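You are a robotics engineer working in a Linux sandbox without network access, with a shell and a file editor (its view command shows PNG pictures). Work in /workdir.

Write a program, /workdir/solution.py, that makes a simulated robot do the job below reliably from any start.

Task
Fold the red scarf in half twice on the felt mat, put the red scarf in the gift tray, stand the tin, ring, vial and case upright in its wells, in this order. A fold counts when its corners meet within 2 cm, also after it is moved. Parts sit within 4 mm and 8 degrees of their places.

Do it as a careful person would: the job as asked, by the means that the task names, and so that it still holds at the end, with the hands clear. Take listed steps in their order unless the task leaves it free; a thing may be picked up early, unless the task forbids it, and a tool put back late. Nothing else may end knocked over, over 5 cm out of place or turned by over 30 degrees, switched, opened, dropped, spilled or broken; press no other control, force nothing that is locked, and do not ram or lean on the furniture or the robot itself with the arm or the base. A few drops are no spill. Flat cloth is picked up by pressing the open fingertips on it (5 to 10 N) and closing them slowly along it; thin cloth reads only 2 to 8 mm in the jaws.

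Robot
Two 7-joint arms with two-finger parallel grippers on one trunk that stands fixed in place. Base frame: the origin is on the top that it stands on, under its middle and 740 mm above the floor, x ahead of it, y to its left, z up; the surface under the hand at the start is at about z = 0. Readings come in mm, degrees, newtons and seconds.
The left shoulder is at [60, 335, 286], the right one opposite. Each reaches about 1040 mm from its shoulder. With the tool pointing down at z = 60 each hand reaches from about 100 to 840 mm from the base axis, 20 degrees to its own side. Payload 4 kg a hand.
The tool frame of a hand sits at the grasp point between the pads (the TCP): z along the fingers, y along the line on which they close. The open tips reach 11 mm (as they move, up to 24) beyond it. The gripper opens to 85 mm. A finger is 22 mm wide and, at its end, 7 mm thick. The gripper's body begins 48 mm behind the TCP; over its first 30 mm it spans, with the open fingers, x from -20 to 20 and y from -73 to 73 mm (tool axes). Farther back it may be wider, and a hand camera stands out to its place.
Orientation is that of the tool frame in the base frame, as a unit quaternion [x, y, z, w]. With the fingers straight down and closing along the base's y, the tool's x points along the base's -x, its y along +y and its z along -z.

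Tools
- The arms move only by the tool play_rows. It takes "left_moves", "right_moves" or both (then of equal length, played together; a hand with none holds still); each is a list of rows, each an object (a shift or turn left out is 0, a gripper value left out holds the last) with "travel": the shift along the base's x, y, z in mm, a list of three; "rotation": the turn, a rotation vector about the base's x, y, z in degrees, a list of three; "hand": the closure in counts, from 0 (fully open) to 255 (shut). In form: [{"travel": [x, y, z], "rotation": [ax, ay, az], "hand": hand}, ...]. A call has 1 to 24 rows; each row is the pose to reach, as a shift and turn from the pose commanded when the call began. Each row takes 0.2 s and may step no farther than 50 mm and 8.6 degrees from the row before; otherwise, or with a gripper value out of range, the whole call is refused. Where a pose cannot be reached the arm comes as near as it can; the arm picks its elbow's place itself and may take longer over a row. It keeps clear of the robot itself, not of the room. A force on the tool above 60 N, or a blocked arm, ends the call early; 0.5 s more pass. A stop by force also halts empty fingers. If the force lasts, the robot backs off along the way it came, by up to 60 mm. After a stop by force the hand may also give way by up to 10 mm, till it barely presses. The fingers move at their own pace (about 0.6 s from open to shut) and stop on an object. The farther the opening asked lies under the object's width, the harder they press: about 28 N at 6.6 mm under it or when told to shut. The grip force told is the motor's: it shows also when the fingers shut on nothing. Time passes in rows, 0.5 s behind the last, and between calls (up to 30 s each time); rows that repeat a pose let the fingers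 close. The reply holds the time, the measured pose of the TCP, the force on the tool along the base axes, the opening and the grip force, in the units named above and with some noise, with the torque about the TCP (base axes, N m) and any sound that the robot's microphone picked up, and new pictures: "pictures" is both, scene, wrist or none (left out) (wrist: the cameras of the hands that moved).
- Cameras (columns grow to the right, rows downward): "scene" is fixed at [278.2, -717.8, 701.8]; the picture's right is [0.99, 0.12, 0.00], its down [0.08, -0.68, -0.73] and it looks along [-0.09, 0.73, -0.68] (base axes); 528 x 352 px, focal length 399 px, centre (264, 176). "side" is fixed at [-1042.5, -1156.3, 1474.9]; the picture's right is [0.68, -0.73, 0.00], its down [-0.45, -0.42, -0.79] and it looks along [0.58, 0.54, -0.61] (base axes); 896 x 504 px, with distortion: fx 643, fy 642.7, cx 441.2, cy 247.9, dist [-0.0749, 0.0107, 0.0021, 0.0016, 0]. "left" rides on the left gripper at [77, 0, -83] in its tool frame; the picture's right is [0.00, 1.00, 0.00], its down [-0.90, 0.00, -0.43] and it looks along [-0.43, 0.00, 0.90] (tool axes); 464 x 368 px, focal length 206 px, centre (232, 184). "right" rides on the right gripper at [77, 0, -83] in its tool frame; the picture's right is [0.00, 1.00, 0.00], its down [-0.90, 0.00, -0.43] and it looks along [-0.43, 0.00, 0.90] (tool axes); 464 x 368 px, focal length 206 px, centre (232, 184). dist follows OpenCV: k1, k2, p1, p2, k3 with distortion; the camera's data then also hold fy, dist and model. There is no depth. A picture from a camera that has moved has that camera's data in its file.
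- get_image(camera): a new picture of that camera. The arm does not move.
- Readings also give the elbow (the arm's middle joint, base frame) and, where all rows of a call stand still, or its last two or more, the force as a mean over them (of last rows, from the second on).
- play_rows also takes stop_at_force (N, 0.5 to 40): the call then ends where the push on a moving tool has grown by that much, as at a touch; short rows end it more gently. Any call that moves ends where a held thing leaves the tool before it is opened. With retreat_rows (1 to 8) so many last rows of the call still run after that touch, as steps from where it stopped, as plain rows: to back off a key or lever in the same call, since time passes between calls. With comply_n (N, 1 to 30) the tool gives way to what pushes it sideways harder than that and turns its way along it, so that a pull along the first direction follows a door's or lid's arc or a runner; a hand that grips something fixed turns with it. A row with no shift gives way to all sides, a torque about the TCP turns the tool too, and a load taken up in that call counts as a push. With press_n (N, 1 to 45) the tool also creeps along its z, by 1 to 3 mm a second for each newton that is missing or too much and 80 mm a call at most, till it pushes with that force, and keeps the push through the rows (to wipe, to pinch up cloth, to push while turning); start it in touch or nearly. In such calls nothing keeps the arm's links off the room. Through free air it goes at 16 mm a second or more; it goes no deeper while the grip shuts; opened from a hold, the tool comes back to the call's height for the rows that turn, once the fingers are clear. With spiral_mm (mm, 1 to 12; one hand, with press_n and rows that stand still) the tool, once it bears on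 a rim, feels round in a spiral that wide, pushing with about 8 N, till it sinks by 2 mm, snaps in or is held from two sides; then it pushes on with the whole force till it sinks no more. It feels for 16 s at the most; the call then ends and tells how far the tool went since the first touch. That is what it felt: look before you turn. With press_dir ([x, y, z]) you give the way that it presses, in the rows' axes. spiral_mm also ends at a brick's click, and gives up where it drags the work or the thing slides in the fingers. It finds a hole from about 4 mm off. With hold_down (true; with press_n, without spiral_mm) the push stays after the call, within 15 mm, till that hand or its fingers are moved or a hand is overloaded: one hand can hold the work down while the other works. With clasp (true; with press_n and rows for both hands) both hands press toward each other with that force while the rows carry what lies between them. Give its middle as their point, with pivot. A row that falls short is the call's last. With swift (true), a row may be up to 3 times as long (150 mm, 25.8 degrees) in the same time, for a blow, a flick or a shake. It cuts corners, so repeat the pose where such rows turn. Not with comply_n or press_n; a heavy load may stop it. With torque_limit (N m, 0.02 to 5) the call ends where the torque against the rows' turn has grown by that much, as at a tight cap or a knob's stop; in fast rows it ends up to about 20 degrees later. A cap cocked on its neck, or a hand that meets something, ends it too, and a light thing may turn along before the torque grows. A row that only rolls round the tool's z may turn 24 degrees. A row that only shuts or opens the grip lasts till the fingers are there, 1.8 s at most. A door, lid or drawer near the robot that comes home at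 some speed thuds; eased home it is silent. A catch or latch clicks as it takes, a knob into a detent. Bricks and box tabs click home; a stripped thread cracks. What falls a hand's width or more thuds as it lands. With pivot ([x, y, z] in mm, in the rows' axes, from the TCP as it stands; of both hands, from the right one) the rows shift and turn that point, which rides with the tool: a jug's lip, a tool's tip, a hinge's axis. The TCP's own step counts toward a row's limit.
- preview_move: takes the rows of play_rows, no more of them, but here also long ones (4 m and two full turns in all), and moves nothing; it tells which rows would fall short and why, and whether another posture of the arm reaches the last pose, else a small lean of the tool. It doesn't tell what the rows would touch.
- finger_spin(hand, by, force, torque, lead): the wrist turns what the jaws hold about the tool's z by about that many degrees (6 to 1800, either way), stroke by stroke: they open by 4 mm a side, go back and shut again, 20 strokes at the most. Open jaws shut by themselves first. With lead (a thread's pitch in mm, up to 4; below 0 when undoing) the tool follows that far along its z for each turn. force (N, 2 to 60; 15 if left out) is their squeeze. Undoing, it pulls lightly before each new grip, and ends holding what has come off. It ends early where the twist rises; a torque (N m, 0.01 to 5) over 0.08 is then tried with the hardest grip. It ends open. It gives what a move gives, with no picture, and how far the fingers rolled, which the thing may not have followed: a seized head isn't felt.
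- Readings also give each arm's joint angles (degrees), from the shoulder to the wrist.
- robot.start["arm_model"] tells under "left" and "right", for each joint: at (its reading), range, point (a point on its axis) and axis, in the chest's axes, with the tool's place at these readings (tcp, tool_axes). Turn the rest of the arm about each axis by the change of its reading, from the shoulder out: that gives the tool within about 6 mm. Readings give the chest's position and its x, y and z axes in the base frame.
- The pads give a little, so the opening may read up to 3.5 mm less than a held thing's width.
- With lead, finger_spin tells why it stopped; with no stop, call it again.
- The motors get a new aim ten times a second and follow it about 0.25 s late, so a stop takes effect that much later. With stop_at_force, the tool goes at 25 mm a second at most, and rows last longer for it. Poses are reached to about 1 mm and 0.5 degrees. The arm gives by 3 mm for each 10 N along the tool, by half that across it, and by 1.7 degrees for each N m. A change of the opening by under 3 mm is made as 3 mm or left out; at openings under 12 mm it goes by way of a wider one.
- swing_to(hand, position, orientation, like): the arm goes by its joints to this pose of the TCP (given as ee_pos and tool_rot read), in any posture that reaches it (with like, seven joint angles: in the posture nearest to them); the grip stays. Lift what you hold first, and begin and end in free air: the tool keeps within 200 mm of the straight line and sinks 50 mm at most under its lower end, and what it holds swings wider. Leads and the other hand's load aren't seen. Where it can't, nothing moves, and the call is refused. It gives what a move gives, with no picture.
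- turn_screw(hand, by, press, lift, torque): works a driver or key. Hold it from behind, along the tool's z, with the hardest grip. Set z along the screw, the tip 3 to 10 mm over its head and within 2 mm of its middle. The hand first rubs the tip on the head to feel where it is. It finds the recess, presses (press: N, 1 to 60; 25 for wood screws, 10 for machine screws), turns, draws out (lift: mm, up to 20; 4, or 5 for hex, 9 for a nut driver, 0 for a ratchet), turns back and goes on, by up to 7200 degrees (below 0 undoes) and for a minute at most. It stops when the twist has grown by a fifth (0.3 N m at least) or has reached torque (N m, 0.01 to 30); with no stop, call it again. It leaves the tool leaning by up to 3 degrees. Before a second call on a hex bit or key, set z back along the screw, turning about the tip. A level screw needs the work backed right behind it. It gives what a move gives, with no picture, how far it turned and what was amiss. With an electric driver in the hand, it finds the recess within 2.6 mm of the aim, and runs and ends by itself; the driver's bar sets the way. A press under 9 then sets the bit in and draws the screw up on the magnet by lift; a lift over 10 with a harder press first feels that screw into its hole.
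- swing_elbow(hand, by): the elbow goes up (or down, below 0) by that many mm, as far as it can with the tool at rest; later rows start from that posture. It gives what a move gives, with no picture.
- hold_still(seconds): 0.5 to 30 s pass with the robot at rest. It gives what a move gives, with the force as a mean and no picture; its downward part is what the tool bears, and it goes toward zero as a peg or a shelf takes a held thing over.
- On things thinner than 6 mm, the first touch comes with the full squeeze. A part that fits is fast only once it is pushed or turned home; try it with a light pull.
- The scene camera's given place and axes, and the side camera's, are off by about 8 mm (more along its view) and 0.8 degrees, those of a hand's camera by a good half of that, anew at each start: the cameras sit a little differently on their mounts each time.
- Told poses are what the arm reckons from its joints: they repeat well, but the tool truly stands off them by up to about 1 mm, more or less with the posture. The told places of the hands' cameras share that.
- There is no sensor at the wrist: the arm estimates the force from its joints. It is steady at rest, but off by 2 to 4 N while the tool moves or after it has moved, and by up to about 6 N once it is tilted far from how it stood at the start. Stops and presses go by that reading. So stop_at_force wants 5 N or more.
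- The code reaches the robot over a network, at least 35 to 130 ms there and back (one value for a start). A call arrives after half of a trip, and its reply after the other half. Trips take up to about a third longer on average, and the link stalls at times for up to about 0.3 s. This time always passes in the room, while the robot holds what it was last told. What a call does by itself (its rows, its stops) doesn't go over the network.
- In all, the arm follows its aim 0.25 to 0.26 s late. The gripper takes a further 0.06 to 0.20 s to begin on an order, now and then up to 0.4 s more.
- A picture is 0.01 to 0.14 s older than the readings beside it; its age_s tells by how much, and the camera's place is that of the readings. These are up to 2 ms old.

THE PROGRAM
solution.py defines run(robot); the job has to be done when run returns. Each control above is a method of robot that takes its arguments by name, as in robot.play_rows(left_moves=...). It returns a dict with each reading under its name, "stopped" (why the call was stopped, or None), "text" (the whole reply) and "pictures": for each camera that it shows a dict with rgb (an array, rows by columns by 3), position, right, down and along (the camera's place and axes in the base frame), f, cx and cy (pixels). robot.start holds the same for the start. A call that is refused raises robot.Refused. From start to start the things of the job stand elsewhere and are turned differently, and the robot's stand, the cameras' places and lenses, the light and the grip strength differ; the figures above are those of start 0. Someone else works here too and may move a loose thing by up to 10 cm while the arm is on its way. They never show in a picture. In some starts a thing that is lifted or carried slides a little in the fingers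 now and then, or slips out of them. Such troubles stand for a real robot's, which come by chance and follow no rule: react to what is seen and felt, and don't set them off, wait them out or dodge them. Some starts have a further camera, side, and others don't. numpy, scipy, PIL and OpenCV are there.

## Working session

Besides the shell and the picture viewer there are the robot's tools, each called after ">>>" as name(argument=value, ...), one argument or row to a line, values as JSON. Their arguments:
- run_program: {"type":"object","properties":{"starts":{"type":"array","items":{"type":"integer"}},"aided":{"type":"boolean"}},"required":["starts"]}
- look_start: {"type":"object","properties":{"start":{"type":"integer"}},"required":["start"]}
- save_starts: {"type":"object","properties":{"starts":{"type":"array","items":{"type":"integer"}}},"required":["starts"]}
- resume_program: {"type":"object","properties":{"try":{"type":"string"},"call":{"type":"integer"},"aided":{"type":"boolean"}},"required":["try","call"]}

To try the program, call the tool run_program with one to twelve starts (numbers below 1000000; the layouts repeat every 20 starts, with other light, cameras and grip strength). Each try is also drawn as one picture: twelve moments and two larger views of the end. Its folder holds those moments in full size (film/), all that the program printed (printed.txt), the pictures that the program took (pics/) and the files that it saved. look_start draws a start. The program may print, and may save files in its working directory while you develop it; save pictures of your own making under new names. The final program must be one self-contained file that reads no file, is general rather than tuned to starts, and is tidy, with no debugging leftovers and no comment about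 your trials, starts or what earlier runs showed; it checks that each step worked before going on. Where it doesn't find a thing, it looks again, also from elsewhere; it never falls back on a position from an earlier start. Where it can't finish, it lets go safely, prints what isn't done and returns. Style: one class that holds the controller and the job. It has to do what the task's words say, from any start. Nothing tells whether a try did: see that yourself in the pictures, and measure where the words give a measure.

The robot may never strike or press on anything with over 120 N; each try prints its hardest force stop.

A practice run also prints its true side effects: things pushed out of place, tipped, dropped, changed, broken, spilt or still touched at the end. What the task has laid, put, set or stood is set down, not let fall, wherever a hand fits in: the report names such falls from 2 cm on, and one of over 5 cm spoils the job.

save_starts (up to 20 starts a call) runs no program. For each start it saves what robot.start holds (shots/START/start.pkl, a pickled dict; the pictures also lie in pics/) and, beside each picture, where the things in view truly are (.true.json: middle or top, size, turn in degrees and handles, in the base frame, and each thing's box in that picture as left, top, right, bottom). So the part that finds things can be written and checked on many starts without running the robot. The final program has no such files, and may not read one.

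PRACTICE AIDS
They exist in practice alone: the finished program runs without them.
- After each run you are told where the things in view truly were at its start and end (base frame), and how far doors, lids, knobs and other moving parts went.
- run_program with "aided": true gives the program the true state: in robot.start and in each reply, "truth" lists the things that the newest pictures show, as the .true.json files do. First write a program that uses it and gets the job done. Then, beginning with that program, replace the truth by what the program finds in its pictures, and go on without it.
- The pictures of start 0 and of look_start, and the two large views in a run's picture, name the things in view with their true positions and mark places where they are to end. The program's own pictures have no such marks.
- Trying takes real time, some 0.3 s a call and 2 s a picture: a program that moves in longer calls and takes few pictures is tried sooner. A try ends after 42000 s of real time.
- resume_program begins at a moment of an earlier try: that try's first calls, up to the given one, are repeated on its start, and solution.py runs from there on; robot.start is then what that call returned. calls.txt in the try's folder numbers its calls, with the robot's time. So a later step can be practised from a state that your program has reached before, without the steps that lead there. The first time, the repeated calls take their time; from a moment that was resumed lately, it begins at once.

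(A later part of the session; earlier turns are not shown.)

```bash
cd /workdir; wc -l dev/p*.py
```

```text
   78 dev/p0_head.py
  187 dev/p1_motion.py
  279 dev/p2_vision.py
  310 dev/p3_cloth.py
  272 dev/p4_parts.py
   11 dev/pin.py
 1137 total
```

```bash
cd /workdir; cat dev/p0_head.py dev/p3_cloth.py
```

```text
"""Fold the red scarf twice, lay it in the gift tray and stand four parts in the tray's wells.

Lengths are in mm, angles in degrees, forces in newtons, all in the base frame unless said otherwise.
A hand's yaw is 0 with its camera toward -x and its jaws closing along y; its tilt leans it toward its camera.
The pose of a thing is (x, y, z of its foot, roll, pitch, yaw).
"""
import cv2
import numpy as np
from scipy.ndimage import map_coordinates, maximum_filter
from scipy.optimize import least_squares
from scipy.spatial.transform import Rotation as Rot

SIDES = {"left": 1, "right": -1}
UP = np.array([0.0, 0.0, 1.0])
DOWN = Rot.from_quat([0, 1, 0, 0])
WRIST = 309.0                   # from the TCP back to the wrist's centre
NEAR, FAR = 258.0, 712.0        # distances of the wrist from the shoulder at which the arm works well

SCARF, MAT = 360.0, 3.5         # side of the scarf, height at which it lies
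PINCH, HALF = 164.5, 162.0      # from the scarf's middle to each hand when it pinches, and when it carries
SKEW = {"left": -1.0, "right": 0.0}    # shift of each pinch along its edge; it makes up for the layers' creep
SPAN, BIAS = 32.0, 5.0          # opening of the jaws for that pinch, and their turn against the edge
FLIP = (    # the second fold's arc about the middle of the first crease: bearing, elevation, radius, roll of the hand
    (89, 15, 163, 1), (85, 27, 163, 4), (76, 38, 165, 12), (62, 44, 167, 24), (42, 45, 172, 39), (20, 44, 180, 49),
    (0, 43, 187, 52), (-17, 42, 191, 42), (-32, 38, 194, 34), (-45, 34, 195, 24), (-55, 28, 194, 17),
    (-64, 22, 188, 12), (-73, 17, 177, 8), (-90, 7, 152, 0))
LEAD = 25.0                     # the hand turns this far ahead of that arc, so that the inner layer comes along
APART = {"left": 19, "right": 0}        # least lean away from each other of hands that hold one edge
LAY = (     # the fingertips' way over the tray's far wall into the bay: run from its middle, height, roll of the hands
    (195, 185, 0), (150, 160, 0), (120, 135, 0), (90, 102, -5), (50, 66, -10), (0, 40, -12), (-49, 13, -10))
INSERT_TOP, WELL_FLOOR = 16.0, 8.0
BAY = 147.0                     # from the row of wells to the middle of the tray's free bay
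PARTS = {                       # width, height, place of the well along the row; in the order of the task
    "tin": (50.0, 25.0, 74.0),
    "ring": (32.0, 26.0, 16.5),
    "vial": (23.0, 42.0, -27.5),
    "case": (44.0, 29.0, -77.0),
}
OPEN_BY = 16.0                  # the jaws come down this much wider than the part
HOVERS = (110.0, 55.0)          # heights over the grasp from which a part is looked at
CARRY = 44.0                    # least height of a carried part's foot

# Pictures are read in three tones: log brightness, log red over green and log blue over green.
LIGHT, RED, BLUE = np.eye(3)
FELT = 0.11 * RED - 0.07 * BLUE         # the mat's colour, to which all pictures are balanced
CUES = {    # the tone in which a part stands out, that patch's size and height, and its ranges of red and blue
    "tin": (RED + BLUE, 20.0, 25.0, (0.04, 0.65), (-0.14, 0.22)),
    "ring": (-LIGHT, 9.0, 26.0, (0.11, 1.2), (-1.3, -0.08)),
    "vial": (-RED - 0.5 * BLUE, 8.0, 24.0, (-1.0, 0.15), (-1.5, -0.2)),
    "case": (BLUE - RED, 24.0, 22.0, (-0.8, -0.04), (0.15, 1.2)),
}
LIKELY = 0.42                   # share of a part's edges that must show from afar, to go and look closer
SURE = {"tin": 0.45, "ring": 0.7, "vial": 0.48, "case": 0.62}       # the share that must show from close by
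HIGH = {"tin": 3.2, "ring": 6.5, "vial": 4.0, "case": 3.2}          # a part that seems this high sits on the well's rim


class Job:
    """Controller and job. A step that cannot be done raises RuntimeError, which work() reports."""

    def __init__(self, robot):
        self.robot = robot
        self.now = robot.start
        self.model = {s: {k: np.array(v, float) for k, v in robot.start["arm_model"][s].items()} for s in SIDES}
        self.chest = np.array(robot.start["chest position"], float)
        self.chest_axes = np.array(robot.start["chest axes"], float).T
        self.shoulder = {s: self.chest + self.chest_axes @ (self.model[s]["point"][0] * (1, 1, 0)) for s in SIDES}
        self.mount = {s: np.zeros(6) for s in SIDES}
        self.cast = {}
        self.strength = {}
        self.scarf = {}
        self.held = None
        self.insert = None
        self.loose = {}
        self.blocked = {name: [] for name in PARTS}
        self.handled = set()
        self.origin = None
        self.done = []

    # ------------------------------------------------------------------ finding the work

    def survey(self):
        """Finds the scarf and the tray, and learns from the scarf's hem how each camera sits on its hand."""
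        self.grip(SIDES, 0, 0)
        self.strength = {side: self.now[side + "_grip_force"] for side in SIDES}
        for side in SIDES:
            self.rise(side, 330.0)
        self.grip(SIDES, 85.0)
        for side, sign in SIDES.items():
            if not self.swing(side, *self.leaning(side, [380.0, sign * 270.0, 400.0], 180.0)):
                raise RuntimeError(f"the {side} hand cannot get over the table")
        views = {side: [self.look(side)] for side in SIDES}
        square = self.flat_scarf(views["left"] + views["right"])
        for side, point in (("left", (420, 100)), ("left", (420, 480)), ("right", (420, -100)), ("right", (420, -480))):
            if square is None:
                views[side] += filter(None, [self.view_from(side, point, 400.0, 180.0)])
                square = self.flat_scarf(views[side][-1:])
        if square is None:
            raise RuntimeError("the flat scarf is not in sight")
        self.scarf = {side: square for side in SIDES}
        self.park("right")
        for side in SIDES:
            self.study_scarf(side, views[side])
            self.park(side)
        self.find_tray(self.mounted(views["right"][0], self.mount["right"]))

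    def study_scarf(self, side, views):
        sign = SIDES[side]
        for _ in range(3):
            middle, angle = self.scarf[side][:2], self.scarf[side][2]
            for offset, z, yaw, reach in (((0, 0), 340, 180, 590), ((0, 150), 200, 180 + 90 * sign, 620),
                                          ((110, 160), 140, 180, 660), ((-90, 120), 220, 180 - 90 * sign, 620)):
                point = self.within(side, middle + self.turned([offset[0], sign * offset[1]], angle), 220, reach)
                views = views + list(filter(None, [self.view_from(side, point, z, yaw + angle)]))
            mount, square, error = self.calibrate(views, self.scarf[side])
            if error < 1.5 and len(views) > 2:
                self.mount[side], self.scarf[side] = mount, square
                return
            views, self.scarf[side] = [], square
        raise RuntimeError("the views of the scarf do not agree")

    def find_tray(self, view=None):
        """Finds the insert from above, then measures its wells from two sides."""
        rough = view and self.find_insert(view)
        for point in ((380, -200), (330, -450), (250, -650), (520, -400)):
            if rough is None:
                view = self.view_from("right", point, 380.0, 180.0)
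                rough = view and self.find_insert(view)
        if rough is None:
            raise RuntimeError("the gift tray is not in sight")
        self.insert = rough

    # ------------------------------------------------------------------ handling cloth

    def press(self, rows, force):
        self.rows(rows, press_n=force, press_dir=[0, 0, -1])

    def shut(self, sides):
        """Shuts the jaws on cloth. Jaws that stall on the mat are eased off it until they bite."""
        self.grip(sides, 0)
        for _ in range(4):
            sides = [side for side in sides if self.now[side + "_grip_force"] < 0.7 * self.strength[side]]
            if sides:
                self.rows({side: [{"travel": [0, 0, 2.0], "hand": 255}] * 4 for side in sides})

    def squeeze(self, sides, start, end, force, rows=1):
        """Changes the opening while the fingertips stay pressed on the mat."""
        self.press({side: [{"hand": self.counts(w), "travel": [0, 0, self.tip(w) - self.tip(start)]}
                           for w in np.linspace(start, end, rows + 1)[1:]] for side in sides}, force)

    def ridge(self, side, outward):
        """How deep the hem is notched between the fingers, as it is where the cloth has risen between them."""
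        view = self.look(side)
        along, out = np.meshgrid(np.arange(-36.0, 37.0), np.arange(-5.0, 40.0, 0.5), indexing="ij")
        points = self.pos(side)[:2] + self.turned(np.dstack([out, along]), outward)
        tones = self.sample(view["tones"], self.project(view, np.dstack([points, np.full(out.shape, MAT)])))
        hem, along = np.where((tones[..., 1] > 0.55) & (tones[..., 2] > -0.3), out, -5.0).max(1), along[:, 0]
        beside = np.abs(along) > 20
        return (np.polyval(np.polyfit(along[beside], hem[beside], 1), along) - hem)[np.abs(along) < 8].max()

    def pinch(self, spots, angle):
        """Presses the open fingertips on at each hand's spot by an edge and closes them on a ridge of cloth."""
        empty = list(spots)
        force = float(np.clip(1.45 * np.mean(list(self.strength.values())), 22, 42))    # more would slow the jaws
        for attempt in range(4):
            landing = MAT + 1.3 + self.tip(SPAN)
            turn = {side: self.tool(angle + 180 + 90 * SIDES[side] + BIAS + 2 * attempt) for side in empty}
            if not self.move({side: [(np.r_[spots[side], landing + above], turn[side]) for above in (20, 0)]
                              for side in empty}, grip=SPAN):
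                raise RuntimeError("the fingers cannot get down to the scarf")
            self.press({side: [{}] * 4 for side in empty}, force)
            self.squeeze(empty, SPAN, 15.0, force)
            self.press({side: [{}] * 3 for side in empty}, 8.0)
            risen = [side for side in empty if self.ridge(side, angle + 90 * SIDES[side]) > 2.3 or attempt > 1]
            flat = [side for side in empty if side not in risen]
            if risen:
                self.squeeze(risen, 15.0, 4.5, 8.0)
                self.shut(risen)
            if flat:
                self.squeeze(flat, 15.0, SPAN, 6.0, rows=4)
            empty = flat + [side for side in risen if self.width(side) < 1.0]
            if not empty:
                return
            self.move({side: [self.pos(side) + 20 * UP] for side in empty})
        raise RuntimeError("the fingers get no hold of the scarf")

    def carry_cloth(self, paths, step):
        """Moves hands that hold cloth. A stop for a lost load counts only if the jaws are empty too."""
        rows = self.spaced(paths, step)
        for _ in range(4):
            arrived = self.follow(rows)
            if min(self.width(side) for side in paths) < 0.25:
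                raise RuntimeError("the scarf slipped out of the fingers")
            if arrived:
                return
            side = next(iter(paths))
            passed = int(np.argmin([np.linalg.norm(row[side][0] - self.pos(side)) for row in rows]))
            rows = self.spaced({side: [row[side] for row in rows[passed:]] for side in paths}, 49.0)
        raise RuntimeError("the hands cannot carry the scarf on")

    def cloth_outline(self, view, z):
        """The scarf's outline on the level z."""
        contours = cv2.findContours(self.cloth(view), cv2.RETR_EXTERNAL, cv2.CHAIN_APPROX_NONE)[0]
        if not contours or len(contours[0]) < 40:
            raise RuntimeError("the scarf is not where it was laid")
        return self.ground(view, contours[0][:, 0].astype(float), z)

    @staticmethod
    def corner(outline, signs):
        """Where the outermost edges meet at the corner that points along these signs of x and y."""
        points = outline * signs
        tip = points[points.sum(1).argmax()]
        return points[np.linalg.norm(points - tip, axis=1) < 25].max(0) * signs

    def fold_once(self):
        """Lifts the scarf by the middles of two opposite edges and lays it down halved. Both hands keep hold."""
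        middle, angle = self.scarf["left"][:2], self.scarf["left"][2]
        spots = {side: self.scarf[side][:2] + self.turned([SKEW[side], sign * PINCH], self.scarf[side][2])
                 for side, sign in SIDES.items()}
        for side, sign in SIDES.items():
            if not self.travel(side, np.r_[spots[side], 130.0], self.tool(angle + 180 + 90 * sign)):
                raise RuntimeError("the scarf's edge is out of reach")
        self.pinch(spots, angle)

        def both(waypoints):
            """Poses of the hands for places of the crease's middle; they lean back, about the crease."""
            paths = {side: [] for side in SIDES}
            for point, z, lean in waypoints:
                turn = Rot.from_rotvec(np.r_[self.heading(angle - 90), 0] * np.radians(lean))
                for side, sign in SIDES.items():
                    place = np.r_[point + self.turned([0, sign * HALF], angle), z - 20] + 20 * turn.apply(UP)
                    paths[side].append((place, turn * self.tool(angle + 180 + 90 * sign)))
            return paths

        hang = middle + self.turned([590.0 - middle[0], np.clip(100.0 - middle[1], -25, 110)], angle)
        self.carry_cloth(both([(middle, 100, 0), (middle, 235, 5), (hang, 235, 20)]), 35.0)
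        self.rows({side: [{}] * 5 for side in SIDES})
        back = -self.heading(angle)
        self.carry_cloth(both([(hang + back * run, z, lean) for run, z, lean in
                               ((30, 222, 20), (55, 190, 20), (255, 50, 3), (280, 36, 0))]), 25.0)
        return hang + back * 280, angle

    def fold_again(self, crease, angle):
        """The left hand turns its end of the crease over onto the other one."""
        def at(x, y, z):
            return np.r_[crease + self.turned([x, y], angle), z]

        self.grip(["right"], 26.0)
        self.move({"right": [at(-5, -HALF, 110)]})
        half = self.turned(self.outline_from(at(150, -100, 240), angle) - crease, -angle)
        if np.ptp(half[:, 0]) > 0.65 * SCARF:
            raise RuntimeError("the first fold has not come out")
        far, near = self.corner(half, (1, 1)), self.corner(half, (1, -1))
        shift = np.clip(self.flip_shift(far, near), -25, 25)
        self.travel("right", *self.leaning("right", at(110, -HALF - 300, 240), 180.0))
        path = []
        for bearing, elevation, radius, roll in FLIP:
            out, up = radius * self.heading(elevation)
            rot = (Rot.from_rotvec(np.r_[self.heading(bearing + angle), 0] * np.radians(roll))
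                   * self.tool(180.0 + angle + bearing - LEAD * self.heading(bearing)[0]))
            point = at(*(out * self.heading(bearing) + shift * (90 - bearing) / 180), MAT + 0.5 + up)
            path.append((point - 16 * rot.apply(UP), rot))
        self.carry_cloth({"left": path}, 25.0)
        self.rows({"left": [{"hand": self.counts(12), "travel": [*self.turned([-5, 0], angle), 0]}] * 2})
        self.move({"left": [self.pos("left") + 12 * UP]}, step=6.0)     # opening wide down here would push the top layer
        self.grip(["left"], 22.0)
        self.move({"left": [self.pos("left") + 60 * UP]}, step=20.0)

    def outline_from(self, pos, angle):
        view = self.view_from("right", self.within("right", pos[:2], 250, 660), pos[2], 180.0 + angle)
        if view is None:
            raise RuntimeError("the right hand cannot get over the scarf to look at it")
        return self.cloth_outline(view, MAT + 1)

    def flip_shift(self, far, near):
        """How far the arc's end is shifted so that the far corners come down on the near ones."""
        ahead, aside = near[0] - far[0] + 12, far[1] + near[1]
        return 0.8 * ahead, 0.8 * (aside - ahead)

    def crease_ends(self, crease, angle):
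        """The two ends of the edge where the first crease lies doubled: by the open side, and by the second crease."""
        self.rise("left", 130.0)
        self.travel("left", *self.leaning("left", np.r_[crease + self.turned([30, 150], angle), 200.0], 90.0 + angle))
        self.rise("right", 130.0)
        x, y = self.turned(self.outline_from(np.r_[crease + self.turned([50, -110], angle), 160.0], angle), -angle).T
        if max(np.ptp(x), np.ptp(y)) > 0.62 * SCARF:
            raise RuntimeError("the second fold has not come out")
        edge = y[x < x.min() + 55]
        return {side: self.turned([x[np.abs(y - place) < 20].min() + 3, place], angle)
                for side, place in (("right", edge.min() + 17), ("left", edge.max() - 32))}

    def gather(self, ends, angle, depth):
        """At each end, one fingertip pins the layers so far in from the edge and the other pushes the edge up to it."""
        def jaws(side, width, above=0.0):
            tip = np.r_[ends[side] + self.turned([depth - width / 2, 0], angle), MAT + 2.5 + above + APART[side] / 6]
            return tip - self.tip(width) * turn[side].apply(UP)

        scrape = Rot.from_rotvec(np.r_[self.heading(angle - 90), 0] * np.radians(2))        # the outer finger is lower
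        turn = {side: scrape * self.tool(90.0 + angle, -SIDES[side] * APART[side]) for side in ends}
        span = depth + 14
        aside = {side: np.r_[self.turned([0, 40 * SIDES[side]], angle), 0] for side in ends}
        if not (all(self.travel(side, jaws(side, span, 100) + aside[side], turn[side], grip=span) for side in ends)
                and self.move({side: [jaws(side, span, z) for z in (50, 20, 1)] for side in ends}, step=20.0)):
            raise RuntimeError("the hands cannot get at the scarf's crease")
        self.press({side: [{}] * 4 for side in ends}, 8.0)
        self.press({side: [{"hand": self.counts(w), "travel": (jaws(side, w) - jaws(side, span)).tolist()}
                           for w in np.linspace(span, 7, 8)[1:]] for side in ends}, 8.0)
        self.shut(list(ends))

    def fingertips(self, side):
        return self.pos(side) + self.tip(0) * self.ori(side).apply(UP)

    def take_edge(self, crease, angle):
        """Both hands take the folded scarf by its creased edge and raise it. Gives the edge's middle and bearing."""
        for depth in (48.0, 56.0, 64.0):
            ends = self.crease_ends(crease, angle)
            self.gather(ends, angle, depth)
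            left, right = (self.fingertips(side)[:2] for side in SIDES)
            middle, bearing = (left + right) / 2, self.bearing(left - right) % 360
            self.held = np.linalg.norm(left - right) + 2
            raised = middle + 10 * self.heading(angle)
            if self.move(self.abreast([(raised, 60, bearing, 0)]), step=20.0):
                bare = [np.r_[ends["right"] + self.turned([x, y], angle), MAT] for x in range(4, 25, 2) for y in (-4, 0, 4)]
                if min(map(self.width, SIDES)) > 0.8 and self.red_share(self.look("right"), np.array(bare)) < 0.3:
                    return raised, bearing
            self.move(self.abreast([(middle, 12, bearing, 0)]), step=20.0)
            self.release(angle)
        raise RuntimeError("the fingers do not get all layers of the scarf")

    def red_share(self, view, points):
        tones = self.sample(view["tones"], self.project(view, points))
        return np.mean((tones[:, 1] > 0.65) & (tones[:, 2] > -0.25))

    def abreast(self, stations):
        """Paths of the hands that hold an edge, for stations of its middle, height, bearing and roll.

        The hands lean apart, and farther where their reach asks.
        """
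        paths = {side: [] for side in SIDES}
        for middle, z, bearing, roll in stations:
            along, across = np.r_[self.heading(bearing), 0], np.r_[self.heading(bearing - 90), 0]
            for side, most in (("left", 41), ("right", 33)):
                out = SIDES[side] * along
                tip = np.r_[middle, z] + out * self.held / 2
                tilts, rolls = np.radians(np.mgrid[APART[side]:most, -40:41].reshape(2, -1, 1))
                backs = np.sin(tilts) * out + np.cos(tilts) * (np.sin(rolls) * across + np.cos(rolls) * UP)
                wrists = tip + (WRIST + self.tip(0)) * backs
                reach = np.linalg.norm(wrists - self.shoulder[side], axis=1)
                room = np.min([np.linalg.norm((wrists - post)[:, :2], axis=1)
                               for post in (self.chest, *self.shoulder.values())], 0)
                cramp = np.max([NEAR - reach, reach - FAR, 200 - room, 0 * reach], 0)
                best = np.argmin(cramp + ((rolls - np.radians(roll)) ** 2 + tilts ** 2)[:, 0] * 30)
                rot = (Rot.from_rotvec(along * rolls[best]) * Rot.from_rotvec(-SIDES[side] * across * tilts[best])
                       * self.tool(bearing))
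                paths[side].append((tip - self.tip(0) * rot.apply(UP), rot))
        return paths

    def release(self, angle):
        """Lets go of the edge. The fingers that lie on the scarf stay where they are, and the outer ones open."""
        back = np.r_[-self.heading(angle), 0]
        self.rows({side: [{"hand": self.counts(w), "travel": (back * w / 2).tolist()} for w in (12, 22, 32)]
                   for side in SIDES})
        self.move({side: [self.pos(side) + 25 * UP, self.pos(side) + 70 * UP - 5 * back] for side in SIDES}, step=12.0)

    def stow_scarf(self, crease, angle):
        """Carries the scarf over, hanging by its creased edge, and draws it into the bay with the hems trailing."""
        middle, bearing = self.take_edge(crease, angle)
        start = middle + 20 * self.heading(angle)
        self.carry_cloth(self.abreast([(start, 120, bearing, 0), (start, LAY[0][1], bearing, 0)]), 25.0)
        ahead, square = self.heading(self.insert[5]), 90.0 + self.insert[5]
        bay = self.insert[:2] + self.turned([0, BAY + 4], self.insert[5])
        way = bay + LAY[0][0] * ahead - start
        self.carry_cloth(self.abreast([(start + way * f, LAY[0][1], bearing + (square - bearing) * f, 0)
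                                       for f in np.linspace(0, 1, 9)[1:]]), 30.0)
        self.rows({side: [{}] * 4 for side in SIDES})
        self.carry_cloth(self.abreast([(bay + run * ahead, z, square, roll) for run, z, roll in LAY[1:]]), 18.0)
        self.release(self.insert[5])
        self.rise("left", 150.0)
        self.park("left")
        view = self.view_from("right", self.within("right", bay, 260, 640), 220.0, 180.0)
        if view is None:
            raise RuntimeError("the right hand cannot get over the tray to look at the scarf")
        x, y = self.in_tray_frame(self.cloth_outline(view, 10.0)).T
        self.report_bay(x, y)
        if np.abs(x).max() > 118 or np.abs(y - BAY).max() > 118:
            raise RuntimeError("the scarf does not lie inside the tray's bay")

    def report_bay(self, x, y):
        pass
```

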